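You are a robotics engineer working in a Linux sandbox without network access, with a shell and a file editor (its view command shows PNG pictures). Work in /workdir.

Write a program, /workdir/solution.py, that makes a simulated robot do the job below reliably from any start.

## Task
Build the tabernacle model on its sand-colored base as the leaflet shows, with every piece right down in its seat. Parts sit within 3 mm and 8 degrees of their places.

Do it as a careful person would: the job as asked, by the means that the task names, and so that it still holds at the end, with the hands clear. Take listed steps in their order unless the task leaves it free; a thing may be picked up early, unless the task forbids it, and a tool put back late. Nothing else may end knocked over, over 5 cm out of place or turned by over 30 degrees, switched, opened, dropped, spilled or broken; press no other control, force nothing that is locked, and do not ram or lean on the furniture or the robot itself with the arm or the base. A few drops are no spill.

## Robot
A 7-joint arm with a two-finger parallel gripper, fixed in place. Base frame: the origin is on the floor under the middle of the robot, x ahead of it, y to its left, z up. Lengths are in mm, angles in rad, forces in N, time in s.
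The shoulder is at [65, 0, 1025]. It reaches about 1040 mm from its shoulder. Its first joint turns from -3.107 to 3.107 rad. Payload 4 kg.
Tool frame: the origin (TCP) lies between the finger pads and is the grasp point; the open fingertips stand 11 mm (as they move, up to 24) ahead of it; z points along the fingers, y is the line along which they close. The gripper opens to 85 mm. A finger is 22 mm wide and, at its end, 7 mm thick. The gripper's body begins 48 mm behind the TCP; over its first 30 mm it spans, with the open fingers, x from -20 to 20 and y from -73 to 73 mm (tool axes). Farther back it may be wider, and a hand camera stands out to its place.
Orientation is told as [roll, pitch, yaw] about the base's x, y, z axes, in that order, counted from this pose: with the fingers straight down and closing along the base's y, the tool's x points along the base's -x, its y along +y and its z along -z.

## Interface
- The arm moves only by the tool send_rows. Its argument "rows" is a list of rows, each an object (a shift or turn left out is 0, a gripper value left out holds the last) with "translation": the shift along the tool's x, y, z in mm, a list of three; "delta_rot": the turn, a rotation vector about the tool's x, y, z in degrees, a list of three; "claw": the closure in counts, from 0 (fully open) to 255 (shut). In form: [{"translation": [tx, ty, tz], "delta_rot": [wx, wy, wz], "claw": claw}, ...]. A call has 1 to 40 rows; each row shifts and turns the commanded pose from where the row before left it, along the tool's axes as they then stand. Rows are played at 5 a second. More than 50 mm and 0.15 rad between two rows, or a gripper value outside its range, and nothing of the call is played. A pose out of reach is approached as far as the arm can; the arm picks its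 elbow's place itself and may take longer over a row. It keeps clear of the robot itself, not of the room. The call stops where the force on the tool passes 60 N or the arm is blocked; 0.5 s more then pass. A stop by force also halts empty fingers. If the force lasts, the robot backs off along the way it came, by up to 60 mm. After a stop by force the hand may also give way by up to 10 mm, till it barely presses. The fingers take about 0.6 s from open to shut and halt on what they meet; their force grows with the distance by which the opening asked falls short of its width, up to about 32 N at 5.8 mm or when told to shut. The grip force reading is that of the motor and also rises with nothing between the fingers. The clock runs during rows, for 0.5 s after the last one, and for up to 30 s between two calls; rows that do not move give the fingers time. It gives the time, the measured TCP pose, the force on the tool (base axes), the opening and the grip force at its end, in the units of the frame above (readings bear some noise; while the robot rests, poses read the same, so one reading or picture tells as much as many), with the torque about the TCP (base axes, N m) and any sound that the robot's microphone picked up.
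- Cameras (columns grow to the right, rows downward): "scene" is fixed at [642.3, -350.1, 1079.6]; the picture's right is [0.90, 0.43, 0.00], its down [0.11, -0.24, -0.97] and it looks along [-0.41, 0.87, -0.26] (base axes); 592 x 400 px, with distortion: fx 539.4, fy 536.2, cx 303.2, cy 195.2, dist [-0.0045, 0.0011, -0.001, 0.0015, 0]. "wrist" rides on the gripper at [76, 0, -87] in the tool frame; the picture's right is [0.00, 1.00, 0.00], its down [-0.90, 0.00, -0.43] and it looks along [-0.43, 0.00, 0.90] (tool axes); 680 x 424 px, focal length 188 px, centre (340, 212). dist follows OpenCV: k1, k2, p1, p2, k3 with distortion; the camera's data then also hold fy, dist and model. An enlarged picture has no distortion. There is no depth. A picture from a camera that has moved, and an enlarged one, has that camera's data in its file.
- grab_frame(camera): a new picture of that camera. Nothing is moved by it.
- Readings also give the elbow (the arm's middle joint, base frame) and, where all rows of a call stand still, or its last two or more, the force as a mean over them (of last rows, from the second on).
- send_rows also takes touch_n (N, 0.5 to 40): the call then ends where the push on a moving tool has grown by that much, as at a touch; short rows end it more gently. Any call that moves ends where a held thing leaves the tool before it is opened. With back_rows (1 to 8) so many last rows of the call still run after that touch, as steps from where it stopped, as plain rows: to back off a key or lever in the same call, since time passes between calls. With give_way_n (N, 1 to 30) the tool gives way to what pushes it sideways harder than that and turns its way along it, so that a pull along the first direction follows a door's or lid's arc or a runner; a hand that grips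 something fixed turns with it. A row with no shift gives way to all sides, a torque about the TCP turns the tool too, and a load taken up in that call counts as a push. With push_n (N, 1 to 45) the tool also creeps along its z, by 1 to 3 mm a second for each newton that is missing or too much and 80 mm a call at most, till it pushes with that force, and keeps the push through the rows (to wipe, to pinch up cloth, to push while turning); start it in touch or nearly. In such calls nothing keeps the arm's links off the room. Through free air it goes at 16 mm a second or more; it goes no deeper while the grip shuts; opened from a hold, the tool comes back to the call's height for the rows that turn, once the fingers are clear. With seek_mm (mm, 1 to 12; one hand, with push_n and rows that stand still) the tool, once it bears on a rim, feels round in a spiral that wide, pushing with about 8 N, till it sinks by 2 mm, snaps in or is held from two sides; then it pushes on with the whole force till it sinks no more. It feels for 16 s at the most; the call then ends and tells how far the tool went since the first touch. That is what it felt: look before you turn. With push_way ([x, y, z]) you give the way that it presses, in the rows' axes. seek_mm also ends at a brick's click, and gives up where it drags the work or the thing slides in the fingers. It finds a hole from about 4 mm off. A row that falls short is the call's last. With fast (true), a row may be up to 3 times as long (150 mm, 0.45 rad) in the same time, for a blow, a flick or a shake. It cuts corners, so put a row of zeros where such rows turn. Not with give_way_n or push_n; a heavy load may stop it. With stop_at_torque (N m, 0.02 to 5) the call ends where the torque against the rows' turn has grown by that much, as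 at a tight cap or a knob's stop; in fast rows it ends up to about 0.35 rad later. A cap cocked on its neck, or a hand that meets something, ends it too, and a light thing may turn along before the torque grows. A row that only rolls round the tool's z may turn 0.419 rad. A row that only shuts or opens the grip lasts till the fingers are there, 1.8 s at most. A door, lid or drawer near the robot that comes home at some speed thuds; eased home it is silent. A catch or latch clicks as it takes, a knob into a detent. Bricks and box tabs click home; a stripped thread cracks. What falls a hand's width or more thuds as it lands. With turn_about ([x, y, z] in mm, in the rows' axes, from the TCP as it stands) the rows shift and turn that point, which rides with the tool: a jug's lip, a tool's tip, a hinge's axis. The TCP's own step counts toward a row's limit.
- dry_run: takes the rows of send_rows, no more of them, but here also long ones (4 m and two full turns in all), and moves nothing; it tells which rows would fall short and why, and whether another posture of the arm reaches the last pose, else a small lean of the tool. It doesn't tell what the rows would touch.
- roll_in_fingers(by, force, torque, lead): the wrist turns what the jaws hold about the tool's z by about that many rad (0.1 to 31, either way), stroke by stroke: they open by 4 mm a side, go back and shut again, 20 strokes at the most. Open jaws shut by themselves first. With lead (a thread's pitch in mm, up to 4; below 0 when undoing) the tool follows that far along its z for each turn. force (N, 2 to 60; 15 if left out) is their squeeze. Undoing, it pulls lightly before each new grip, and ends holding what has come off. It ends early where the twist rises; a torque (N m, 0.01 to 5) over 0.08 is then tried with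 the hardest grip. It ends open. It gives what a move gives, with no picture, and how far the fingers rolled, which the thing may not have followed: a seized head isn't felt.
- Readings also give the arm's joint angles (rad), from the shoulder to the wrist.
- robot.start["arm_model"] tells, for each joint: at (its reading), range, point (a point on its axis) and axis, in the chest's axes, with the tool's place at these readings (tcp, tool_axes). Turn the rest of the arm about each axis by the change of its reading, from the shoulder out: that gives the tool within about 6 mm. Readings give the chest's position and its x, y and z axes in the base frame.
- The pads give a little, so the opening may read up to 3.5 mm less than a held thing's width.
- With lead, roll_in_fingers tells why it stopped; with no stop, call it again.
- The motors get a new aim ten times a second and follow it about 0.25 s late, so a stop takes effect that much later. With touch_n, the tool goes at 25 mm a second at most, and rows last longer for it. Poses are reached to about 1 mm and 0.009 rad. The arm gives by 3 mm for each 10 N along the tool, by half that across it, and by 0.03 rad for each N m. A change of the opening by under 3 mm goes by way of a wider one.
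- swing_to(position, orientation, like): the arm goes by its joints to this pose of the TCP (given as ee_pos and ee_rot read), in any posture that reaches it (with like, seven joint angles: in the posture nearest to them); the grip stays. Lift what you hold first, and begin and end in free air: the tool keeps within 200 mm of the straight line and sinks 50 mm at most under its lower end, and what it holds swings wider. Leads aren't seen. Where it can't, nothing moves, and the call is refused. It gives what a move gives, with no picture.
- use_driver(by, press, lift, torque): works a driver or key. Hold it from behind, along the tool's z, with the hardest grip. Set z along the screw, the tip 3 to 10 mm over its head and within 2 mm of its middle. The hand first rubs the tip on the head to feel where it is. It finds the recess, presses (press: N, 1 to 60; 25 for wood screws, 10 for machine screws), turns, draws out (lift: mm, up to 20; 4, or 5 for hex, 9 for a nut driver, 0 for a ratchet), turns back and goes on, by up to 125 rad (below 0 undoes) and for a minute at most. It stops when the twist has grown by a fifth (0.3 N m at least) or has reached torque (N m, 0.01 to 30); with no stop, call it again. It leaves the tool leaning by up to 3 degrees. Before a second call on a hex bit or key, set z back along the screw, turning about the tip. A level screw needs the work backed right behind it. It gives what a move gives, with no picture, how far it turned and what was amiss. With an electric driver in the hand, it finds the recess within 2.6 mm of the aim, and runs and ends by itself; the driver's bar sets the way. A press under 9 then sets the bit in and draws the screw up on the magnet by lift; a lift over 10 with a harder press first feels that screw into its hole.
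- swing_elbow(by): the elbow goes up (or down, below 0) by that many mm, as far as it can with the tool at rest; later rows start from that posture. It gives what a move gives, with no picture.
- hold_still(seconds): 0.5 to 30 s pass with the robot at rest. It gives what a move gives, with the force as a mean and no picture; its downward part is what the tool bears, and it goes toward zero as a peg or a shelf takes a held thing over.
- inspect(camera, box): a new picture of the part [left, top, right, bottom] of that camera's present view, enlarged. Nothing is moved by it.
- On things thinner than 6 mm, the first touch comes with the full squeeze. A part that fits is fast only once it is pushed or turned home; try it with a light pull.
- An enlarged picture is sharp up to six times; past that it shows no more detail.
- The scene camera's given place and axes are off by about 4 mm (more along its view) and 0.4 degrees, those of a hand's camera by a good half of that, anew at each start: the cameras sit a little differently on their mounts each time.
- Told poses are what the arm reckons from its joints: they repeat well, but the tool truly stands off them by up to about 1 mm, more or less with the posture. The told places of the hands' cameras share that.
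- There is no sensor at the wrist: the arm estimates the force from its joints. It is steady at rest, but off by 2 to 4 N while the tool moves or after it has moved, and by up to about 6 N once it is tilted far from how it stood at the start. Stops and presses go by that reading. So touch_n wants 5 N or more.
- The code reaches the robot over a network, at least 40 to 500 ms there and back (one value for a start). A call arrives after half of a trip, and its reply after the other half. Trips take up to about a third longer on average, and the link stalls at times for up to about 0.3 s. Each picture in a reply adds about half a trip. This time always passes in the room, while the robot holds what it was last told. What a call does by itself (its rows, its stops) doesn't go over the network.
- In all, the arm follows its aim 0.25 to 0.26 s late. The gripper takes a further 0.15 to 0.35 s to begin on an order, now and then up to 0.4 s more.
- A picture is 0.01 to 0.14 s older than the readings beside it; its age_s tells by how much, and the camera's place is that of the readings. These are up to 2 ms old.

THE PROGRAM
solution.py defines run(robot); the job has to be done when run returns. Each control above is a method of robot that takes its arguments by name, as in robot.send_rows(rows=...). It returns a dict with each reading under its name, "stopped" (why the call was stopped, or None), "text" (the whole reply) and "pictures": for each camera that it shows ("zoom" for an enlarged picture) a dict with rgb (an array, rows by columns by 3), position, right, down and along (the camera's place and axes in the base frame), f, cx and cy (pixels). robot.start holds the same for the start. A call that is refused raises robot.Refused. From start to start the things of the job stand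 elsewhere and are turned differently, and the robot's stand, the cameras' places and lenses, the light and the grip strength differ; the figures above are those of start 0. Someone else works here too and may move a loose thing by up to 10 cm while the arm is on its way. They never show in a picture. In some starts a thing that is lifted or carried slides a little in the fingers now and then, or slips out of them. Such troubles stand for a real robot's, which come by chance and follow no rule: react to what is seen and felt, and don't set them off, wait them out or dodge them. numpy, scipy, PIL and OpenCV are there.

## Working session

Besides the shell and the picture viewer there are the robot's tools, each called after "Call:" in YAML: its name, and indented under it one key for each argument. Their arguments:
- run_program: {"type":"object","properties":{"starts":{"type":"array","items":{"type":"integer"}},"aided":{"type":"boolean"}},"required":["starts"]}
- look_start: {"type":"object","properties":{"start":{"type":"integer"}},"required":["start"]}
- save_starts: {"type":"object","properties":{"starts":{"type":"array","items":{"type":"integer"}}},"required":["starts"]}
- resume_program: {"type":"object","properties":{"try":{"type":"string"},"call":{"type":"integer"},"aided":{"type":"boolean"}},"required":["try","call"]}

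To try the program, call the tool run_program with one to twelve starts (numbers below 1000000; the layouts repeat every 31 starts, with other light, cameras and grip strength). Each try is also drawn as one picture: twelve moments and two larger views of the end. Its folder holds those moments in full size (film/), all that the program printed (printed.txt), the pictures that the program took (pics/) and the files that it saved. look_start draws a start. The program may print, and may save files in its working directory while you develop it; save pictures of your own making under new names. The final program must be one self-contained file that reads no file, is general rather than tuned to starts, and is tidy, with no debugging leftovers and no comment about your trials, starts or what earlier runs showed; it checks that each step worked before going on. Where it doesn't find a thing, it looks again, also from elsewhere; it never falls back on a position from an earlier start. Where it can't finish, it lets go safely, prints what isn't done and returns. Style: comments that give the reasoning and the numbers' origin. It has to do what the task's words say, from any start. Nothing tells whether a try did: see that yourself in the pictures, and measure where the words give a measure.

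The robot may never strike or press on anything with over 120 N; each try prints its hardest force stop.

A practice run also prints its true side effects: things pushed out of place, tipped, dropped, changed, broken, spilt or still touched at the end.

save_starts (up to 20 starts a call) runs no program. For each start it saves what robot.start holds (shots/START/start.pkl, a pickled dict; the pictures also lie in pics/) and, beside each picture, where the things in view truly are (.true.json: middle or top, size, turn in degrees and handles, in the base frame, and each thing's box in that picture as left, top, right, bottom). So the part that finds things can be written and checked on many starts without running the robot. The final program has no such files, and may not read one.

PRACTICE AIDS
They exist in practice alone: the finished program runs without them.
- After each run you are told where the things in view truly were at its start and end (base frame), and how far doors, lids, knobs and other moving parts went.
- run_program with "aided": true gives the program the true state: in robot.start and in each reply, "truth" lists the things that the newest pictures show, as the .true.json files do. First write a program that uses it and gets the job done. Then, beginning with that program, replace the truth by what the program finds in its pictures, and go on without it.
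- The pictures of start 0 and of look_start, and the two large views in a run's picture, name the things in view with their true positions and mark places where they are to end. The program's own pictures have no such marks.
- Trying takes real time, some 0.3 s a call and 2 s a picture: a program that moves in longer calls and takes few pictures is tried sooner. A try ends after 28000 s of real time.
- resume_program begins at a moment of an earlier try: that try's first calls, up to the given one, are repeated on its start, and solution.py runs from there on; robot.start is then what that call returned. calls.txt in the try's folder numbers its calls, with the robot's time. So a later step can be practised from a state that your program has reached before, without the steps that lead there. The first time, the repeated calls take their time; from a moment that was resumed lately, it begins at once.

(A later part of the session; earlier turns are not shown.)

```bash
cd /workdir && cat src/f_job.py && cat dev/tail.py
```

```text
# -------------------------------------------------------------------------------------------------------- the job

TABLE_GUESS = 740.0     # a table's height, to start the search; the true one is measured on the base
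CARRY = 112             # of a carried piece's underside over the table: 24 over the pillars, the tallest pieces
LOOK_FROM = 55          # over the grip pose; from here the fingers don't hide the piece
HOVER = 5               # of a piece over its seat's mouth, for the last look
FOUND = 0.5             # least rating of a match
RACK_PITCH = 42         # of the slots for veil, screen and walls
WALL_RACK = Shape(None, [box(120, 304, (0, 16), spacing=3)])
PILLAR_RACK = Shape(None, [box(180, 46, (0, 16), spacing=3)])
BASIN_BLOCK = Shape(None, [lathe([(52, 0), (52, 12)])])
COLOUR_KINDS = {'purple': [VEIL], 'blue': [SCREEN], 'copper': [BRONZE, FOOT, BASIN],
                'gold': [CHEST, COVER, LAMPSTAND, TABLE, INCENSE, PILLAR, SHORT_WALL, LONG_WALL]}


@dataclass(eq=False)
class Piece:
    kind: Kind
    pose: np.ndarray

    @property
    def shape(self):
        return self.kind.laid_out


def corners(shape, T, margin=0.0):
    return apply(T, list(itertools.product(*zip(shape.low - margin, shape.high + margin))))


def misfit(T, goal):
    """How a piece at T is off its goal: sideways and upwards in mm, and its tilt in degrees."""
    off = inverse(goal) @ T
    return norm(apply(off, FOOT_POINT)[:2]), off[2, 3], np.degrees(np.arccos(np.clip(off[2, 2], -1, 1)))


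class Builder:
    def __init__(self, robot):
        self.arm = Arm(robot)
        self.seats = leaflet_order()
        self.base = None
        self.loose = []             # the pieces found and not yet seated
        self.seated = {}            # seat -> its piece's measured pose in the base's frame
        self.holders = []           # (shape, pose) of the racks and the basin's block
        self.clutter = np.zeros((0, 3))
        self.held = None            # (kind, its pose in the tool's frame)

    # What is known

    @property
    def table_z(self):
        return self.base[2, 3] - BASE_HEIGHT

    def built(self, but=None):
        return [(seat.kind.seated, self.base @ T) for seat, T in self.seated.items() if seat is not but]

    def pieces(self, but=None):
        return self.built(but) + [(p.shape, p.pose) for p in self.loose if p is not but]

    def surroundings(self, but=None):
        return Surroundings([(BASE, self.base)] + self.holders + self.pieces(but), self.table_z, self.clutter)

    def missing(self, kind):
        """How many pieces of this kind are still to be seated and aren't located."""
        return sum(s.kind is kind and s not in self.seated for s in self.seats) - \
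            sum(p.kind is kind for p in self.loose)

    def goal(self, seat):
        """Where a piece is to end; one that rests on others follows them, as they have some play in their seats."""
        play = np.mean([self.seated[s][:3, 3] - s.place for s in seat.on], axis=0) * (1, 1, 0) if seat.on else 0 * X
        return self.base @ shifted(seat.pose, play.clip(-0.6, 0.6))

    # Getting about

    def raised(self, T):
        """The tool pose, raised so that the fingers and what they hold pass over everything on the table."""
        low = corners(self.held[0].shape, T @ self.held[1]) if self.held else apply(T, [[11, 0, 24], [-11, 0, 24]])
        return shifted(T, Z * max(0, self.table_z + CARRY - low[:, 2].min()))

    def travel(self, target, **options):
        stops = [self.raised(self.arm.tool), self.raised(target)]
        self.arm.move(*stops, *[target] * (stops[1][2, 3] > target[2, 3]), **options)

    def go_to_view(self, target):
        """Goes to a pose high over the table, by the joints if the robot's own body is in the way of the rows."""
        rise = [self.raised(self.arm.tool)] if self.base is not None else []
        if not self.arm.reach(*rise, target, opening=85):
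            target = within_reach(target, self.arm.pivot)
            turn = Rotation.from_matrix((target @ DOWN)[:3, :3]).as_euler('xyz')
            self.arm.reading = self.arm.robot.swing_to(position=target[:3, 3].tolist(), orientation=turn.tolist())
            self.arm.move(target, opening=85)

    # Finding the base, and the camera's place on the hand

    def base_guesses(self):
        """Places to look for the base: where the fixed camera suggests it, then all round in front of the robot."""
        view = View.of(self.arm.robot.start['pictures']['scene'], Lens())
        learn_cast(view, view.lens)
        for _, T in spot_base(view, TABLE_GUESS)[:1]:
            if 300 < norm(T[:2, 3] - SHOULDER[:2]) < 900:
                yield T[:3, 3]
        for angle in rad([45, 0, 85, -45, -85]):
            yield np.array([SHOULDER[0] + 550 * np.cos(angle), 550 * np.sin(angle), TABLE_GUESS + BASE_HEIGHT])

    def sight_base(self, guess):
        """Looks for the base from above a place; gives the view and the base's pose in it, or None."""
        for _ in range(2):
            self.go_to_view(viewpoint(guess, 380))
            wide = self.arm.look()
            learn_cast(wide, self.arm.lens)
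            spots = spot_base(wide, guess[2] - BASE_HEIGHT)
            if not spots or spots[0][0] < 0.7:
                return None
            T = spots[0][1]
            view = self.arm.look(corners(BASE, T, 15), 4)
            fit = fit_base(view, T, 14, self.built(), (10, 10, 20, 1, 1, 4), either_way=True)
            if fit.support > 0.6 and fit.count > 250:
                return view, fit.pose
            guess = T[:3, 3]
        return None

    def find_base(self):
        first = next(filter(None, map(self.sight_base, self.base_guesses())), None)
        if first is None:
            raise Trouble("the base isn't in sight")
        sightings, self.base = [first], first[1]
        # Opposite yaws tell the camera's offset across the tool, different tilts its offset along it.
        for around, tilt in ((90, 22), (90, -12), (270, -12), (270, 22)):
            self.go_to_view(viewpoint(self.base[:3, 3], 270, around, tilt))
            view = self.arm.look(corners(BASE, self.base), 3)
            fit = fit_base(view, self.base, 16, slack=(10, 10, 10, 1.5, 1.5, 3))
            if fit.support > 0.6:
                sightings.append((view, fit.pose))
        self.base, disagreement = calibrate(sightings, self.arm.lens)
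        if len(sightings) < 4 or disagreement > 2:
            raise Trouble("the views of the base don't agree")

    def refresh_base(self, view, others):
        """Fits the base in a close view, so that it and a piece seen with it share the errors of the arm's reckoning."""
        for reach in (0, 9):
            fit = fit_base(view, self.base, reach, others, (1.5, 1.5, 0.7, 0.15, 0.15, 0.5) if reach == 0 else
                           (4, 4, 0.7, 0.15, 0.15, 2))
            if fit.support > 0.5 and fit.count > 40:
                self.base = pose((*fit.pose[:2, 3], self.base[2, 3]), Z * heading(fit.pose))
                return fit.pose
        return None

    def relocate_base(self):
        sighting = self.sight_base(self.base[:3, 3])
        if sighting is None:
            raise Trouble("the base isn't in sight")
        self.base = pose((*sighting[1][:2, 3], self.base[2, 3]), Z * heading(sighting[1]))

    # Finding the pieces

    def identify(self, view, spot, kinds):
        """The piece that best explains a spot of colour, or None."""
        rated = []
        for kind in kinds:
            floor = self.table_z + kind.rest
            place = (*view.at_height(view.pixels(spot), floor + kind.laid_out.middle[2])[:2], floor)
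            reach = 14 + 0.45 * kind.laid_out.radius
            rated.append((*match(view, kind.laid_out, upright_poses(kind, place), reach, self.pieces()), kind))
        rating, T, kind = max(rated, key=lambda r: r[0])
        return Piece(kind, T) if rating > FOUND else None

    def add(self, piece):
        """Notes a piece. Veil and screen give the line of their rack, in which the walls follow at the same pitch."""
        self.loose.append(piece)
        curtains = [p.pose for kind in (VEIL, SCREEN) for p in self.loose if p.kind is kind]
        pillars = np.array([p.pose[:3, 3] for p in self.loose if p.kind is PILLAR])
        if piece.kind in (VEIL, SCREEN) and len(curtains) == 2 and self.missing(LONG_WALL) == 4:
            pitch = curtains[1][:3, 3] - curtains[0][:3, 3]
            if abs(norm(pitch) - RACK_PITCH) < 4:
                way = unit(sum(T[:3, 1] * np.sign(T[:3, 1] @ pitch) for T in curtains) + unit(pitch))
                slots = [pose(curtains[1][:3, 3] + way * RACK_PITCH * i, Z * np.arctan2(-way[0], way[1]))
                         for i in range(1, 6)]
                self.loose += [Piece(LONG_WALL if i else SHORT_WALL, T) for i, T in enumerate(slots)]
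                self.holders.append((WALL_RACK, shifted(slots[1], -Z * LONG_WALL.rest)))
        elif piece.kind is PILLAR and len(pillars) == 4:
            way = np.linalg.svd(pillars - pillars.mean(axis=0))[2][0]
            self.holders.append((PILLAR_RACK, pose(pillars.mean(axis=0) - Z * PILLAR.rest, Z * np.arctan2(*way[1::-1]))))
        elif piece.kind is BASIN:
            self.holders.append((BASIN_BLOCK, pose(piece.pose[:3, 3] - Z * BASIN.rest)))

    def survey(self, centre, around, wanted):
        """Looks over the table round a place for the pieces that aren't located, until those wanted are."""
        self.go_to_view(viewpoint(centre, 400, around))
        wide = self.arm.look()
        if not len(self.clutter):
            first_look = wide
        else:
            first_look = None
        close = []

        def close_view(point, radius):
            box = point + np.array(list(both(radius, radius, 25)))
            view = next((v for v in close if v.shows(v.pixels(box)).all()), None)
            if view is None:
                view = self.arm.look(box, 4)
                close.append(view)
            return view

        for colour, kinds in COLOUR_KINDS.items():
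            height = self.table_z + (55 if colour in ('purple', 'blue') else 22)
            spots = [spot for spot in colour_spots(wide, colour, height, self.pieces()) if norm(spot - centre) < 480]
            for spot in sorted(spots, key=lambda spot: norm(spot - centre)):
                sought = [kind for kind in kinds if self.missing(kind) > 0]
                u, v = np.round(wide.pixels(spot)).astype(int)
                if any(kind in wanted for kind in sought) and not grown(wide.draw(self.pieces()), 2)[v, u]:
                    piece = self.identify(close_view(spot, 55), spot, sought)
                    if piece:
                        self.add(piece)
        if first_look:
            self.clutter = map_clutter(wide, self.surroundings().things, centre, self.table_z)

    def locate(self, wanted, near=None):
        """Surveys from one side after another until the wanted kinds are all located."""
        places = [(0, -50, 180), (220, -30, 150), (-220, -30, 210), (0, 70, 270), (0, -130, 90)]
        stands = [(near, 180)] * (near is not None) + [(apply(self.base, (x, y, 0)), a) for x, y, a in places]
        for centre, around in stands:
            if any(self.missing(kind) > 0 for kind in wanted):
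                self.survey(np.array([*centre[:2], self.table_z]), around, wanted)

    def measure(self, piece):
        """Measures a piece afresh from close by; tells whether it is still there."""
        view = self.arm.look(corners(piece.shape, piece.pose, 16), 5)
        seeds = [piece.pose @ pose(turn=Z * rad(yaw)) for yaw in ((0, -5, 5, -12, 12) if piece.kind.turns else (0,))]
        rating, T = match(view, piece.shape, seeds, 15, self.pieces(but=piece))
        if rating > FOUND:
            piece.pose = T if piece.kind.turns else pose(T[:3, 3], piece.pose[:3, :3])
        return rating > FOUND

    # Moving one piece

    def choose(self, seat):
        """A piece for the seat, the nearest first, and the plan to bring it there."""
        if not any(p.kind is seat.kind for p in self.loose):
            self.locate([seat.kind])
        pieces = [p for p in self.loose if p.kind is seat.kind]
        for piece in sorted(pieces, key=lambda p: norm(p.pose[:2, 3] - SHOULDER[:2])):
            plan = plan_transfer(seat.kind, piece.pose, self.goal(seat), self.surroundings(but=piece))
            if plan:
                return piece, plan
        raise Trouble('no grip suits both ends' if pieces else "it isn't in sight")

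    def take(self, piece, plan):
        arm, grip = self.arm, plan.grip
        piece.pose = plan.start
        opening = opening_for(grip, piece.pose, PLAY_TO_TAKE)
        arm.pivot = Z * fingertips(grip.width)

        def stance():
            return within_reach(grip.tool_for(piece.pose), grip.pivot)

        self.travel(shifted(stance(), Z * LOOK_FROM), opening=opening)
        if not self.measure(piece):
            self.loose.remove(piece)
            self.locate([piece.kind], near=piece.pose[:3, 3])
            raise Trouble("it wasn't where it had been")
        if self.surroundings(but=piece).room(hand_at(stance(), opening)) < 1:
            raise Trouble('there is no room for the hand where it stands now')
        arm.move(shifted(stance(), Z * (LOOK_FROM - 8)), settle=1)
        arm.move(stance(), step=5, touch_n=TOUCH + 2)
        if norm((arm.tool - stance())[:3, 3]) > 1:
            arm.move(stance())
        arm.set_opening(0)
        if abs(arm.width - grip.width) > 2.6:
            raise Trouble(f'the fingers closed to {arm.width} mm instead of {grip.width}')
        self.loose.remove(piece)
        self.held, arm.pivot = (piece.kind, grip.piece), grip.pivot
        arm.move(shifted(arm.tool, Z * 16), step=6, settle=1, touch_n=20)

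    def see_held(self, seat):
        """Looks at the piece in the fingers and the base together. Gives the piece's pose and its goal's, as seen."""
        kind, grip = self.held
        if self.arm.width < 2:
            raise Trouble('it slipped out of the fingers')
        view = self.arm.look(corners(kind.shape, self.arm.tool @ grip, 22), 3)
        fit = fit_held(view, kind.shape, grip, self.built())
        if fit.support < 0.45:
            raise Trouble("it can't be made out in the fingers")
        self.held, self.arm.pivot = (kind, fit.pose), apply(fit.pose, FOOT_POINT)
        piece = view.tool @ fit.pose
        base = self.refresh_base(view, self.pieces() + [(kind.shape, piece)])
        if base is None:
            raise Trouble("the base isn't where it was")
        return piece, base @ inverse(self.base) @ self.goal(seat)

    def correction(self, piece, goal, rise):
        """The tool pose that brings the piece, seen at `piece`, upright to this height over its goal."""
        if self.held[0].turns:
            goal = min(likenesses(self.held[0], goal), key=lambda T: norm(turn_between(piece, T)))
        else:
            goal = pose(goal[:3, 3], Z * heading(piece))
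        return shifted(goal, Z * rise) @ inverse(piece) @ self.arm.tool

    def side_step(self, seat):
        """A small shift that keeps a piece further from its neighbours on the way down."""
        def room(shift):
            T = shifted(self.goal(seat), shift + Z * (seat.kind.plunge + HOVER))
            return min(5.0, gap([(seat.kind.shape, T)], self.built())) - 0.15 * norm(shift)
        return max((self.base[:3, :3] @ (x, y, 0) for x in (0, -3, 3) for y in (0, -3, 3)), key=room)

    def insert(self, seat, plan):
        arm, kind = self.arm, seat.kind
        self.travel(self.raised(plan.grip.tool_for(plan.goal)))
        piece, goal = self.see_held(seat)
        over = shifted(self.correction(piece, goal, kind.plunge + HOVER), self.side_step(seat))
        height = arm.tool[2, 3] - over[2, 3]
        arm.move(shifted(over, Z * height), settle=1)
        arm.move(over, step=5, touch_n=TOUCH + 2)
        for attempt in range(6):
            piece, goal = self.see_held(seat)
            aside, up, _ = misfit(piece, goal)
            if aside < 2 and up < 1.8:
                return
            if up < kind.plunge + 1:
                arm.move(shifted(arm.tool, Z * (kind.plunge + HOVER - up)), step=4)
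                continue
            over, home = (self.correction(piece, goal, rise) for rise in (kind.plunge + 3, -2))
            arm.move(over, step=3, settle=2)
            arm.reach(home, step=2, touch_n=TOUCH)
        raise Trouble("it won't go down into its seat")

    def let_go(self):
        arm = self.arm
        arm.set_opening(arm.width + 2 * PLAY_TO_LEAVE + 2 * abs(arm.pivot[2] * arm.tool[2, 1]))
        self.held, arm.pivot = None, Z * fingertips(arm.width)
        arm.move(shifted(arm.tool, Z * 25), shifted(arm.tool, Z * LOOK_FROM), step=12)

    def check(self, seat, view):
        """Measures the piece in a seat, and tells whether it is right down in it."""
        shape, others = seat.kind.seated, self.pieces(but=seat)
        base = self.refresh_base(view, others + [(shape, self.goal(seat))])
        goal = self.goal(seat) if base is None else base @ inverse(self.base) @ self.goal(seat)
        starts = nudges(goal, goal, (2, np.arange(1.5, 14, 1.5)))
        start = starts[edge_search(view, shape, starts, others).argmax()]
        fit = refine(view, shape, start, (0.5, 0.5, 4, 2, 2, 2), others, reaches=(1.5, 1.2, 0.9, 0.7), expected=goal)
        aside, up, tilt = misfit(fit.pose, goal)
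        good = fit.support > 0.4 and aside < 2.2 and up < 2 and tilt < 5
        if good:
            self.seated[seat] = inverse(self.base if base is None else base) @ fit.pose
        return good

    def place(self, seat):
        piece, plan = self.choose(seat)
        self.take(piece, plan)
        self.insert(seat, plan)
        self.let_go()
        if not self.check(seat, self.arm.look(corners(seat.kind.seated, self.goal(seat), 30), 3.5)):
            raise Trouble("it doesn't sit right after the release")

    def recover(self):
        arm = self.arm
        if self.held and arm.width > 2:
            raise SystemExit('held')
        self.held = None
        arm.set_opening(min(85, arm.width + 10))
        arm.pivot = Z * fingertips(arm.width)
        arm.reach(self.raised(arm.tool), step=15)

    def build(self):
        self.find_base()
        self.locate([seat.kind for seat in self.seats])
        for seat in self.seats:
            for attempt in range(3):
                try:
                    self.place(seat)
                    break
                except Trouble as trouble:
                    print(f'{seat.kind.name}: {trouble}')
                    self.recover()
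            else:
                self.seated[seat] = seat.pose


def run(robot):
    Builder(robot).build()

# ---- development harness (not part of the final program)
import time as _time, pickle as _pickle, traceback as _tb, builtins as _bi, os as _os
np.set_printoptions(suppress=True, precision=2, linewidth=200)
_LOG = open('log.txt', 'w'); _CALLS = []; _T0 = _time.time(); _B = [None]
def _log(*a):
    _bi.print('[%d]' % len(_CALLS), *a, file=_LOG, flush=True)
def print(*a):
    _bi.print('[%d]' % len(_CALLS), *a); _log('PRINT', *a)
def _six(T): return np.r_[T[:3, 3], np.degrees(cv2.Rodrigues(T[:3, :3].copy())[0].ravel())]
class _Rec:
    def __init__(s, r): s._r = r; s.start = r.start; s.Refused = r.Refused
    def __getattr__(s, name):
        f = getattr(s._r, name)
        def g(**kw):
            t = _time.time()
            try: out = f(**kw)
            except s.Refused as e:
                _log('REFUSED', name, e); raise
            rec = {k: v for k, v in out.items() if k != 'pictures'}
            rec['pictures'] = {c: {k: v for k, v in p.items() if k != 'rgb'} for c, p in (out.get('pictures') or {}).items()}
            _CALLS.append((name, kw, rec))
            if name != 'inspect':
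                _log('   ', name, len(kw.get('rows', [])), {k: v for k, v in kw.items() if k != 'rows'}, out.get('ee_pos'), 'F', out.get('force'), 'w', out.get('gripper_width'), 'q7', out.get('joint angles', [0])[-1], out.get('stopped') or '', *[l for l in out.get('text', '').split('\n') if 'sound' in l.lower() or 'hear' in l.lower()])
            return out
        return g
def _name(shape):
    for k in {s.kind for s in leaflet_order_0}:
        if shape in (k.shape, k.seated, k.laid_out): return k.name
    return 'base' if shape is BASE else '?'
leaflet_order_0 = leaflet_order()
_OVER = []
def _over(view, shape, T, tag, others=()):
    if not _SAVE: return
    p = view.patch(apply(T, shape.middle), shape.radius + 10, 9); k = min(3., 400 / max(p.rgb.shape[:2]))
    im = cv2.resize(p.rgb.clip(0, 255).astype(np.uint8), None, fx=k, fy=k, interpolation=cv2.INTER_CUBIC)
    for u in (p.pixels(apply(T, p.edges(shape, T, others)[0])) + .5) * k - .5: cv2.circle(im, (int(round(u[0])), int(round(u[1]))), 0, (255, 0, 0), -1)
    t = '%d %s' % (len(_CALLS), tag); cv2.putText(im, t, (3, 14), 0, .45, (0, 0, 0), 3); cv2.putText(im, t, (3, 14), 0, .45, (255, 255, 255), 1)
    _OVER.append((len(_CALLS), tag, cv2.imencode('.jpg', im[..., ::-1])[1]))
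_SAVE = True
def _wrap(name, after, owner=None):
    f = getattr(owner, name) if owner else globals()[name]
    def g(*a, **k):
        t = _time.process_time(); out = f(*a, **k); after(out, _time.process_time() - t, *a, **k); return out
    setattr(owner, name, g) if owner else globals().__setitem__(name, g)
def _a_match(o, t, view, shape, seeds, reach, others=(), *a, **k):
    if o[0] > .3:
        _log('  match', _name(shape), '%.2f' % o[0], _six(o[1]), 'moved', (o[1] - seeds[0])[:2, 3], 't%.1f' % t); _over(view, shape, o[1], 'match %s %.2f' % (_name(shape), o[0]), others)
_wrap('match', _a_match)
def _a_held(o, t, view, shape, grip, others=(), *a, **k):
    d = o.pose @ inverse(grip)
    _log('  held', _name(shape), '%.2f' % o.support, o.count, 'dfoot', apply(o.pose, FOOT_POINT) - apply(grip, FOOT_POINT), 'drot', _six(d)[3:], 't%.1f' % t); _over(view, shape, view.tool @ o.pose, 'held %s %.2f' % (_name(shape), o.support), others)
_wrap('fit_held', _a_held)
_wrap('fit_base', lambda o, t, view, T, *a, **k: _log('  base', '%.2f' % o.support, o.count, _six(inverse(T) @ o.pose), 't%.1f' % t))
_wrap('calibrate', lambda o, t, s, lens: _log('CAL', _six(lens.mount), _six(o[0]), o[1], lens.cast))
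_wrap('misfit', lambda o, t, T, goal: _log('  misfit', np.array(o), (inverse(goal) @ T)[:3, 3]))
def _a_plan(o, t, kind, *a, **k):
    if o is None: return _log('PLAN', kind.name, None, 't%.1f' % t)
    g = o.grip; tl = inverse(g.piece); le = [np.degrees(norm(turn_between(g.tool_for(T), within_reach(g.tool_for(T), g.pivot)))) for T in (o.start, o.goal)]
    _log('PLAN', kind.name, 'cost %.1f w%g tilt %.0f slide %.0f lean %.1f/%.1f t%.1f rt%.0f' % (o.cost, g.width, np.degrees(np.arccos(np.clip(-tl[2, 2], -1, 1))), apply(tl, Z * (fingertips(g.width) - 8))[0], *le, t, _time.time() - _T0), o.start[:3, 3])
_wrap('plan_transfer', _a_plan)
_wrap('check', lambda o, t, b, seat, view, *a, **k: (_log('CHECK', seat.kind.name, o), _over(view, seat.kind.seated, b.base @ b.seated.get(seat, seat.pose), 'check %s %s' % (seat.kind.name, o), b.pieces(but=seat))), Builder)
_wrap('add', lambda o, t, b, p: _log('FOUND', p.kind.name, p.pose[:3, 3], np.degrees(heading(p.pose)).round(1)), Builder)
_wrap('__init__', lambda o, t, b, r: _B.__setitem__(0, b), Builder)
_run = run
def run(robot):
    try:
        _run(_Rec(robot))
    except BaseException:
        _log(_tb.format_exc()); _bi.print(_tb.format_exc()[-400:])
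    finally:
        _bi.print('seated', len(_B[0].seated), 'calls', len(_CALLS), 'real %.0f cpu %.0f' % (_time.time() - _T0, _time.process_time()))
        _pickle.dump((robot.start, _CALLS), open('calls.pkl', 'wb')); _pickle.dump(_OVER, open('over.pkl', 'wb'))
```

```bash
cd /workdir && cat runs/009_start5/log.txt | cut -c1-200 | head -150
```

```text
[1]     send_rows 23 {} [419.9, 309.6, 1049.9] F [-0.1, 2.3, -0.1] w 85.3 q7 0.227 
[3]   base 0.82 987 [  -0.82    1.41   -1.74   -0.09    0.99 -179.88] t0.4
[4]     send_rows 19 {} [520.7, 256.7, 907.7] F [1.1, 0.6, 1.5] w 85.3 q7 2.187 
[5]   base 0.88 987 [-1.19 -0.61  0.14  0.32 -0.41  0.14] t0.5
[6]     send_rows 10 {} [450.9, 335.1, 943.9] F [2.6, 1.9, 1.7] w 85.3 q7 1.562 
[7]   base 0.84 854 [-0.04  0.    1.    0.37 -0.22  0.01] t0.3
[8]     send_rows 31 {} [439.9, 348.0, 944.6] F [0.1, 1.9, 0.3] w 85.3 q7 -0.939 
[9]   base 0.85 902 [-0.07 -0.41  0.58  0.8  -0.17 -0.02] t0.4
[10]     send_rows 10 {} [370.5, 425.5, 906.4] F [0.3, -0.6, -0.3] w 85.3 q7 -1.459 
[11]   base 0.83 987 [0.67 0.2  1.87 0.74 0.16 0.07] t0.4
[11] CAL [-0.01  1.52 -1.03  0.12  0.01  0.  ] [445.26 341.46 758.42   0.     0.   -47.84] 1.0571857231353532 [-0.04 -0.05]
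[12]     send_rows 18 {} [383.8, 285.4, 1052.6] F [0.3, 0.6, 0.2] w 85.3 q7 0.258 
[14]   match veil 0.67 [154.82 454.64 746.22  -0.31   0.34 137.15] moved [1.57 5.86] t0.7
[14] FOUND veil [154.82 454.64 746.22] 137.1
[15]   match door screen 0.69 [183.59 485.21 746.25  -0.22   0.24 136.92] moved [-4.13  6.44] t0.7
[15] FOUND door screen [183.59 485.21 746.25] 136.9
[16]   match bronze altar 0.53 [432.23 144.94 740.27   0.15  -0.09  24.2 ] moved [  3.71 -14.44] t0.6
[16]   match laver basin 0.31 [433.96 146.08 744.43  -0.03   0.     3.55] moved [  5.41 -13.68] t0.2
[16] FOUND bronze altar [432.23 144.94 740.27] 24.2
[17]   match laver foot 0.65 [350.23  96.34 740.38  -0.27   0.17 -13.58] moved [-0.2   0.39] t0.2
[17] FOUND laver foot [350.23  96.34 740.38] -13.6
[24]   match ark cover 0.74 [324.87 280.43 740.16  -0.17   0.14  98.48] moved [-0.54 -0.4 ] t0.5
[24]   match lampstand 0.39 [326.73 285.92 740.43   1.04  -0.18  99.4 ] moved [-2.19  3.42] t0.6
[24]   match bread table 0.39 [325.74 281.99 740.45   0.    -0.12  98.87] moved [-0.57  0.73] t0.5
[24]   match incense altar 0.32 [326.54 287.89 740.42  -0.09   0.11  83.48] moved [-0.37  6.35] t0.5
[24]   match pillar 0.37 [337.98 294.18 746.4   -0.35  -0.02  -0.26] moved [1.89 8.26] t0.2
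[24] FOUND ark cover [324.87 280.43 740.16] 98.5
[24]   match bread table 0.70 [340.92 218.97 740.12   0.41   0.37 157.35] moved [-1.94 -2.76] t0.5
[24]   match incense altar 0.41 [335.07 221.26 740.4    0.34  -0.08  68.78] moved [-8.29 -1.07] t0.5
[24] FOUND bread table [340.92 218.97 740.12] 157.3
[24]   match incense altar 0.73 [307.42 170.93 740.34   0.15   0.59  60.6 ] moved [-4.04 -6.28] t0.3
[24] FOUND incense altar [307.42 170.93 740.34] 60.6
[25]   match lampstand 0.80 [586.16 342.42 740.41  -0.15  -0.04 149.07] moved [ 3.64 -1.28] t0.6
[25]   match pillar 0.37 [575.86 342.68 746.43   0.32   0.04   0.62] moved [ 2.5 -0.5] t0.2
[25] FOUND lampstand [586.16 342.42 740.41] 149.1
[26]   match ark chest 0.74 [190.93 317.63 740.13   0.34   0.22  92.14] moved [ 0.9  -0.68] t0.6
[26]   match pillar 0.31 [215.73 309.2  746.4   -0.19  -0.01  -0.28] moved [  2.73 -10.7 ] t0.2
[26] FOUND ark chest [190.93 317.63 740.13] 92.1
[26]   match pillar 0.82 [568.82 126.77 746.4   -0.04  -0.   -10.8 ] moved [ 3.51 -6.2 ] t0.2
[26] FOUND pillar [568.82 126.77 746.4 ] -10.8
[26]   match pillar 0.79 [604.51 152.15 746.4   -0.01  -0.02   8.22] moved [ 7.54 -7.78] t0.2
[26] FOUND pillar [604.51 152.15 746.4 ] 8.2
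[26]   match pillar 0.81 [640.41 177.42 746.41  -0.05  -0.02  -7.81] moved [ 7.98 -6.96] t0.2
[26] FOUND pillar [640.41 177.42 746.41] -7.8
[27]   match pillar 0.79 [676.44 202.54 746.38   0.02  -0.07  12.17] moved [ 6.14 -3.67] t0.2
[27] FOUND pillar [676.44 202.54 746.38] 12.2
[28]     send_rows 11 {} [546.8, 133.1, 1051.8] F [0.1, -0.4, 0.5] w 85.3 q7 0.855 
[41]     send_rows 17 {} [247.5, 464.6, 1049.3] F [-1.0, 0.8, 0.8] w 85.3 q7 -0.265 
[49]   match laver basin 0.74 [492.25  43.52 744.41  -0.03  -0.06   2.47] moved [  6.74 -10.22] t0.2
[49] FOUND laver basin [492.25  43.52 744.41] 2.5
[49] PLAN ark chest cost 0.1 w22 tilt 0 slide 0 lean 0.0/0.0 t0.1 rt107 [190.93 317.63 740.13]
[49] Traceback (most recent call last):
  File "solution.py", line 1459, in run
    _run(_Rec(robot))
    ~~~~^^^^^^^^^^^^^
  File "solution.py", line 1391, in run
    Builder(robot).build()
    ~~~~~~~~~~~~~~~~~~~~^^
  File "solution.py", line 1381, in build
    self.place(seat)
    ~~~~~~~~~~^^^^^^
  File "solution.py", line 1360, in place
    self.take(piece, plan)
    ~~~~~~~~~^^^^^^^^^^^^^
  File "solution.py", line 1268, in take
    self.travel(shifted(stance(), Z * LOOK_FROM), opening=opening)
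    ~~~~~~~~~~~^^^^^^^^^^^^^^^^^^^^^^^^^^^^^^^^^^^^^^^^^^^^^^^^^^^
  File "solution.py", line 1094, in travel
    self.arm.move(*stops, *[target] * (stops[1][2, 3] > target[2, 3]), **options)
                           ~~~~~~~~~^~~~~~~~~~~~~~~~~~~~~~~~~~~~~~~~~
TypeError: can't multiply sequence by non-int of type 'numpy.bool'
```

```bash
cd /workdir && cat src/a_geometry.py src/b_kit.py
```

```text
"""Builds the tabernacle model: finds the base and the pieces with the hand camera and seats them in the leaflet's order.

Lengths are in mm. A pose is a 4 x 4 matrix. Every piece is described by convex solids; the same description serves
to recognise it, to measure its pose (on the table, in the fingers, in its seat) and to keep the hand clear of it.
"""
import functools
import itertools
from dataclasses import dataclass, field

import cv2
import numpy as np
from scipy.optimize import least_squares
from scipy.spatial import ConvexHull
from scipy.spatial.transform import Rotation

X, Y, Z = np.eye(3)
rad = np.radians
norm = np.linalg.norm


# ---------------------------------------------------------------------------------------------------------- poses

def pose(place=(0, 0, 0), turn=(0, 0, 0)):
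    """The pose at this place, turned by a rotation vector or a rotation matrix."""
    T = np.eye(4)
    turn = np.asarray(turn, float)
    T[:3, :3] = turn if turn.ndim == 2 else cv2.Rodrigues(turn)[0]
    T[:3, 3] = place
    return T


def inverse(T):
    return pose(-T[:3, :3].T @ T[:3, 3], T[:3, :3].T)


def apply(T, points):
    return np.asarray(points, float) @ T[:3, :3].T + T[:3, 3]


def shifted(T, by):
    return pose(by) @ T


def turned_about(point, turn):
    return pose(point, turn) @ pose(-np.asarray(point, float))


def turn_between(A, B):
    """The rotation vector from pose A to pose B, in A's axes."""
    return Rotation.from_matrix(A[:3, :3].T @ B[:3, :3]).as_rotvec()


def heading(T):
    return np.arctan2(T[1, 0], T[0, 0])


def wrapped(angle):
    return (angle + np.pi) % (2 * np.pi) - np.pi


def unit(v):
    return v / np.maximum(norm(v, axis=-1, keepdims=True), 1e-9)


# --------------------------------------------------------------------------------------------------------- shapes

ROOM_ENOUGH = 12.0      # gaps wider than this are all the same


class Solid:
    """The convex hull of some points, with its faces and with sample points along its edges."""

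    def __init__(self, points, plain=True, spacing=1.5):
        self.plain = plain      # of the piece's main colour
        hull = ConvexHull(points)
        self.corners = hull.points[hull.vertices]
        self.planes = np.unique(hull.equations.round(5) + 0.0, axis=0)
        edges = []
        for i, (face, neighbours) in enumerate(zip(hull.simplices, hull.neighbors)):
            for k, j in enumerate(neighbours):
                n1, n2 = hull.equations[i, :3], hull.equations[j, :3]
                if j > i and n1 @ n2 < 0.9999:
                    a, b = hull.points[np.delete(face, k)]
                    count = max(1, round(norm(b - a) / spacing))
                    edges += [(a + (b - a) * (s + 0.5) / count, unit(b - a), n1, n2) for s in range(count)]
        self.edges = np.array(edges)

    def depth(self, points):
        """How far points lie outside the solid; below zero inside."""
        return (points @ self.planes[:, :3].T + self.planes[:, 3]).max(axis=1)

    def hides(self, points, eye):
        """Which lines of sight from the points to the eye pass through the solid."""
        out = points @ self.planes[:, :3].T + self.planes[:, 3] + 0.02
        rate = (self.planes[:, :3] @ eye + self.planes[:, 3] + 0.02) - out
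        with np.errstate(divide='ignore', invalid='ignore'):
            cut = -out / rate
        enters = np.where(rate < 0, cut, 0).max(axis=1)
        leaves = np.where(rate >= 0, cut, 1).min(axis=1)
        return np.maximum(enters, 0) < np.minimum(leaves, 1)


def span(s):
    return (-s / 2, s / 2) if np.isscalar(s) else s


def box(x, y, z, plain=True, spacing=1.5):
    """Each extent is a (from, to) pair, or a size centred on zero."""
    return Solid(list(itertools.product(span(x), span(y), span(z))), plain, spacing)


def lathe(profile, at=(0, 0), plain=True):
    """A solid of revolution about the vertical through `at`, from (diameter, height) pairs."""
    sides = 24 if max(profile)[0] > 8 else 12
    angles = np.arange(sides) * 2 * np.pi / sides
    grow = 1 / np.cos(np.pi / sides) ** 0.7      # so that the polygon's mean radius is the circle's
    return Solid([(at[0] + grow * d / 2 * np.cos(a), at[1] + grow * d / 2 * np.sin(a), z)
                  for d, z in profile for a in angles], plain)


def outline(shape, at, z, spacing=2.0):
    """Edge samples of a flat rectangle (two sizes) or circle (a diameter), running anticlockwise."""
    if np.isscalar(shape):
        angles = np.linspace(0, 2 * np.pi, max(10, round(np.pi * shape / spacing)), endpoint=False)
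        points = [(shape / 2 * np.array([np.cos(a), np.sin(a), 0]), (-np.sin(a), np.cos(a), 0)) for a in angles]
    else:
        corners = np.array([(1, 1, 0), (-1, 1, 0), (-1, -1, 0), (1, -1, 0)]) * (*shape, 0) / 2
        points = []
        for a, b in zip(corners, np.roll(corners, -1, axis=0)):
            count = max(2, round(norm(b - a) / spacing))
            points += [(a + (b - a) * (s + 1) / (count + 1), unit(b - a)) for s in range(count)]
    return np.array([(p + (*at, z), t, Z, Z) for p, t in points])


class Shape:
    """Solids, and flat marks on their tops (painted fields, mouths of holes, grooves)."""

    def __init__(self, colour, solids, marks=(), only_marks=False):
        self.colour, self.solids = colour, solids
        edges = list(marks)
        for solid in [] if only_marks else solids:
            free = np.ones(len(solid.edges), bool)
            for other in solids:
                if other is not solid:
                    free &= other.depth(solid.edges[:, 0]) > 0.05
            edges.append(solid.edges[free])
        self.points, self.tangents, self.n1, self.n2 = np.concatenate(edges).transpose(1, 0, 2)
        bend = (self.n1 * self.n2).sum(axis=1)
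        # The facets of round things show only on their outline.
        self.sharp = (bend > 0.9999) | ((bend < 0.6) & (not only_marks))
        self.corners = np.concatenate([s.corners for s in solids])
        self.low, self.high = self.corners.min(axis=0), self.corners.max(axis=0)
        self.middle = (self.low + self.high) / 2
        self.radius = norm(self.corners - self.middle, axis=1).max()

    def above(self, z):
        """What shows of the shape when it stands in a hole this deep."""
        solids = [Solid(np.maximum(s.corners, (-np.inf, -np.inf, z)), s.plain) if s.corners[:, 2].min() < z else s
                  for s in self.solids if s.corners[:, 2].max() > z + 0.1]
        part = Shape(self.colour, solids)
        for name in ('points', 'tangents', 'n1', 'n2', 'sharp'):
            setattr(part, name, getattr(self, name)[self.points[:, 2] > z - 0.01])
        return part

    def hides(self, points, eye):
        hidden = np.zeros(len(points), bool)
        ray = unit(points - eye)
        near = norm(np.cross(self.middle - eye, ray), axis=1) < self.radius
        if near.any():
            hidden[near] = np.any([s.hides(points[near], eye) for s in self.solids], axis=0)
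        return hidden

    def distance(self, points):
        """From the shape to the nearest of these points, up to ROOM_ENOUGH."""
        near = points[np.all((points > self.low - ROOM_ENOUGH) & (points < self.high + ROOM_ENOUGH), axis=1)]
        return min(ROOM_ENOUGH, *[s.depth(near).min() for s in self.solids]) if len(near) else ROOM_ENOUGH

    def edges_seen_from(self, eye):
        sight = unit(eye - self.points)
        f1, f2 = (self.n1 * sight).sum(axis=1), (self.n2 * sight).sum(axis=1)
        index = np.flatnonzero(((f1 > 0) != (f2 > 0)) | ((f1 > 0) & self.sharp))
        return index[~self.hides(self.points[index], eye)]


def gap(movers, things):
    """The least room between two sets of (shape, pose) pairs; below zero if they overlap."""
    least = ROOM_ENOUGH
    for (a, A), (b, B) in itertools.product(movers, things):
        if norm(apply(A, a.middle) - apply(B, b.middle)) < a.radius + b.radius + least:
            b_in_a = inverse(A) @ B
            least = min(least, a.distance(apply(b_in_a, b.points)), b.distance(apply(inverse(b_in_a), a.points)))
    return least


# -------------------------------------------------------------------------------------------------------- the kit
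# Sizes are those of the kit's parts. A piece's origin is the middle of its underside, its x runs along its length.

@dataclass(eq=False)
class Kind:
    name: str
    shape: Shape
    turns: int              # in how many turns about the vertical it looks the same; 0 if it is round
    plunge: float           # how far it goes down into its seat
    grips: list             # (width, turn of the closing line from the piece's y in degrees, height of the fingertips)
    rest: float = 0.0       # height of its underside over the table where it is laid out
    slides: tuple = (0,)    # how far from its middle, along its length, it may be gripped

    def __post_init__(self):
        self.seated = self.shape.above(self.plunge)
        self.laid_out = self.shape.above(min(self.plunge, 10)) if self.rest else self.shape


def both(*sizes):
    """Every choice of signs for these sizes."""
    return itertools.product(*[(s, -s) for s in sizes])


def lampstand_solids():
    solids = [box(22, 14, (0, 13)), box(3.4, 4.5, (13, 50))]
    for radius in (5.8, 11.6, 17.4):
        path = [(radius, 50)] + [(radius * np.cos(a), 45.5 - radius * np.sin(a))
                                 for a in np.linspace(0, np.pi, 5 if radius < 8 else 9)] + [(-radius, 50)]
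        rings = []
        for x, z in path:
            out = unit(np.array([x, 0, min(z - 45.5, 0)]))
            rings.append([(x, 0, z) + 2.1 * (np.cos(a) * out + np.sin(a) * Y) for a in np.arange(8) * np.pi / 4])
        solids += [Solid(a + b, spacing=3) for a, b in zip(rings, rings[1:])]
    return solids + [lathe([(4.8, 50), (5, 54)], (5.8 * i, 0)) for i in range(-3, 4)]


def wall_shape(length, planks):
    grooves = [((length * (i / planks - 0.5), y, 76), Y, Z, Z) for i in range(1, planks) for y in (-2, -1, 0, 1, 2)]
    return Shape('gold', [box(length, 6.7, (10, 76)), box(length - 28, 6.7, (0.5, 10))], [np.array(grooves)])


def curtain_shape(colour):
    return Shape(colour, [box(74, 13, (52, 60)), box(42, 5, (0, 52))], [outline(7, (x, 0), 60, 1) for x in (-29, 29)])


CHEST = Kind('ark chest', Shape(
    'gold', [box(34, 22, (0.5, 31))] + [box(54, (y - 1.4, y + 1.4), (14.1, 16.9)) for y in (-12.5, 12.5)],
    [outline((28.7, 16.7), (0, 0), 31)]), 2, 10, [(22, 0, 19.5), (34, 90, 19.5)])
COVER = Kind('ark cover', Shape(
    'gold', [box(26, 14, (0.5, 7)), box(34, 22, (7, 15.5))] +
    [Solid([(s * x, y, z) for x, z in ((7.5, 15.5), (15.6, 15.5), (15, 24), (1.5, 30), (1.5, 27)) for y in (-4, 4)])
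     for s in (-1, 1)]), 2, 7, [(8, 0, 17.5), (22, 0, 9), (34, 90, 9)])
LAMPSTAND = Kind('lampstand', Shape('gold', lampstand_solids()), 2, 10, [(4.8, 0, 32)])
TABLE = Kind('bread table', Shape(
    'gold', [box(30, 16, (0.5, 10)), box((9, 15), 14, (10, 22)), box((-15, -9), 14, (10, 22)), box(30, 16, (22, 31))] +
    [lathe([(10.4, 31), (11, 34.5), (9.5, 36)], (x, 0), plain=False) for x in (-7, 7)]),
    2, 10, [(16, 0, 15), (30, 90, 15)])
INCENSE = Kind('incense altar', Shape(
    'gold', [box(16, 16, (0.5, 36)), box(10, 10, (36, 36.2), plain=False)] +
    [lathe([(3.6, 36), (1.4, 40)], at) for at in both(6, 6)]), 4, 10, [(16, 0, 16)])
BRONZE = Kind('bronze altar', Shape(
    'copper', [box(38, 38, (0.5, 32)), box(32, 32, (32, 32.2), plain=False)] +
    [lathe([(4, 32), (1.6, 36)], at) for at in both(17, 17)]), 4, 10, [(38, 0, 14)])
FOOT = Kind('laver foot', Shape(
    'copper', [lathe([(20, 0), (22, 1), (22, 14), (17, 16)]), lathe([(17, 16), (16.4, 28)])],
    [outline(11.5, (0, 0), 28, 1.5)]), 0, 10, [(16.5, 0, 17.5)])
BASIN = Kind('laver basin', Shape(
    'copper', [lathe([(9, 0.5), (9, 8)]), lathe([(18, 8), (30, 13), (30, 22)]),
               lathe([(26, 22), (26, 22.1)], plain=False)]), 0, 8, [(30, 0, 10.5)], rest=4)
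PILLAR = Kind('pillar', Shape(
    'gold', [lathe([(10, 0), (12, 1), (12, 68)]), lathe([(5, 68), (5, 77), (2, 80)])]), 0, 10, [(12, 0, 44)], rest=6)
VEIL = Kind('veil', curtain_shape('purple'), 2, 12, [(13, 0, 42)], rest=6)
SCREEN = Kind('door screen', curtain_shape('blue'), 2, 12, [(13, 0, 42)], rest=6)
SHORT_WALL = Kind('short wall', wall_shape(78, 6), 2, 10, [(6.7, 0, 60)], rest=6, slides=(0, 10, -10))
LONG_WALL = Kind('long wall', wall_shape(100, 8), 2, 10, [(6.7, 0, 60)], rest=6,
                 slides=(0, 7, -7, 15, -15, 25, -25, 35, -35))
FURNITURE = [CHEST, COVER, LAMPSTAND, TABLE, INCENSE, BRONZE, FOOT, BASIN]


@dataclass(eq=False)
class Seat:
    kind: Kind
    place: tuple            # of the seated piece's origin, in the base's frame
    turn: float = 0         # degrees
    rim: object = None      # outer size of the pale rim round a seat in the base
    on: tuple = ()          # the seats of the pieces that carry this one

    @property
    def pose(self):
        return pose(self.place, Z * rad(self.turn))


def leaflet_order():
    """The seats in the order of the leaflet's steps.

    The base's frame has its origin in the middle of the top, x towards the bronze altar. Its seats are 10 deep.
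    """
    chest = Seat(CHEST, (-116, 0, -10), 90, (29.8, 41.6))
    pillars = [Seat(PILLAR, (x, y, -10), 0, 19.7) for x in (-82, 41) for y in (29, -29)]
    foot = Seat(FOOT, (81, 0, -10), 0, 29.7)
    return [chest, Seat(COVER, (-116, 0, 14), 90, on=(chest,)),
            Seat(LAMPSTAND, (-5, -21, -10), 0, (29.8, 21.8)), Seat(TABLE, (-5, 21, -10), 0, (37.8, 23.8)),
            Seat(INCENSE, (-53, 0, -10), 0, (23.8, 23.8)),
            *pillars,
            Seat(VEIL, (-82, 0, 6), 90, on=tuple(pillars[:2])), Seat(SCREEN, (41, 0, 6), 90, on=tuple(pillars[2:])),
            Seat(BRONZE, (134, 0, -10), 0, (45.8, 45.8)), foot, Seat(BASIN, (81, 0, 10), on=(foot,)),
            Seat(SHORT_WALL, (-148.5, 0, -10), 90, (14.6, 57.6)),
            *[Seat(LONG_WALL, (x, y, -10), 0, (79.8, 14.6)) for y in (46, -46) for x in (-103, -1)]]


BASE_HEIGHT = 18


def base_shape():
    """The marks run so that the sand colour is always on their left: round the top, and backwards round each rim."""
    top = outline((330, 125), (0, 0), 0, 4)
    top[:, 3] = np.cross(top[:, 1], Z)
    rims = [outline(s.rim, s.place[:2], 0, 2.5) * [[1], [-1], [1], [1]] for s in leaflet_order() if s.rim]
    return Shape('sand', [box(330, 125, (-BASE_HEIGHT, 0))], [top] + rims, only_marks=True)


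BASE = base_shape()


# ------------------------------------------------------------------------------------------------------- the hand
# In the tool's frame. The outline follows the gripper's stated sizes and its linkage as the cameras show it.

CAMERA_ON_TOOL = pose((75.8, 0, -86.4), np.column_stack([Y, unit(np.array([-.9028, 0, -.43])),
                                                         unit(np.array([-.43, 0, .9028]))]))
WRIST = Shape(None, [lathe([(76, -140), (76, -98), (60, -78)]), box((-55, -30), 44, (-135, -84), spacing=4),
                     box((60, 97), 30, (-135, -83), spacing=4), box((-45, 80), 92, (-160, -135), spacing=4)])


def fingertips(width):
    """How far the fingertips stand ahead of the TCP: they swing on 57 mm links, from 11 when open to 24 when shut."""
    return np.sqrt(57.15 ** 2 - (width / 2 - 4.9) ** 2) - 32


@functools.lru_cache(None)
def fingers(width):
    inner, tip = width / 2, fingertips(width)
    knuckle = 64 + width / 8
    solids = [box(40, 76, (-98, -48), spacing=4)]
    for s in (-1, 1):
        pad = [(x, tip - back) for x, back in ((6, 0), (9.5, 1.5), (11, 5), (11, 37.5)) for x in (x, -x)]
        back = ((6.5, 6.5), (11, 6.5), (13, 11), (13, 26), (17, 38), (6.5, 38))
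        link = ((inner + 1, tip - 44, 19), (inner + 3, tip - 37.5, 14), (inner + 18, tip - 34, 14),
                (inner + 31, tip - 43, 14), (knuckle, -66, 14), (knuckle, -95, 14), (8, -95, 19.5), (8, -58, 19.5))
        solids += [Solid([(x, s * y, z) for x, z in pad for y in (inner, inner + 6.6)], spacing=2),
                   Solid([(x, s * (inner + y), tip - b) for y, b in back for x in (-7.5, 7.5)], spacing=2),
                   Solid([(x, s * y, z) for y, z, half in link for x in (-half, half)], spacing=3)]
    return Shape(None, solids)
```

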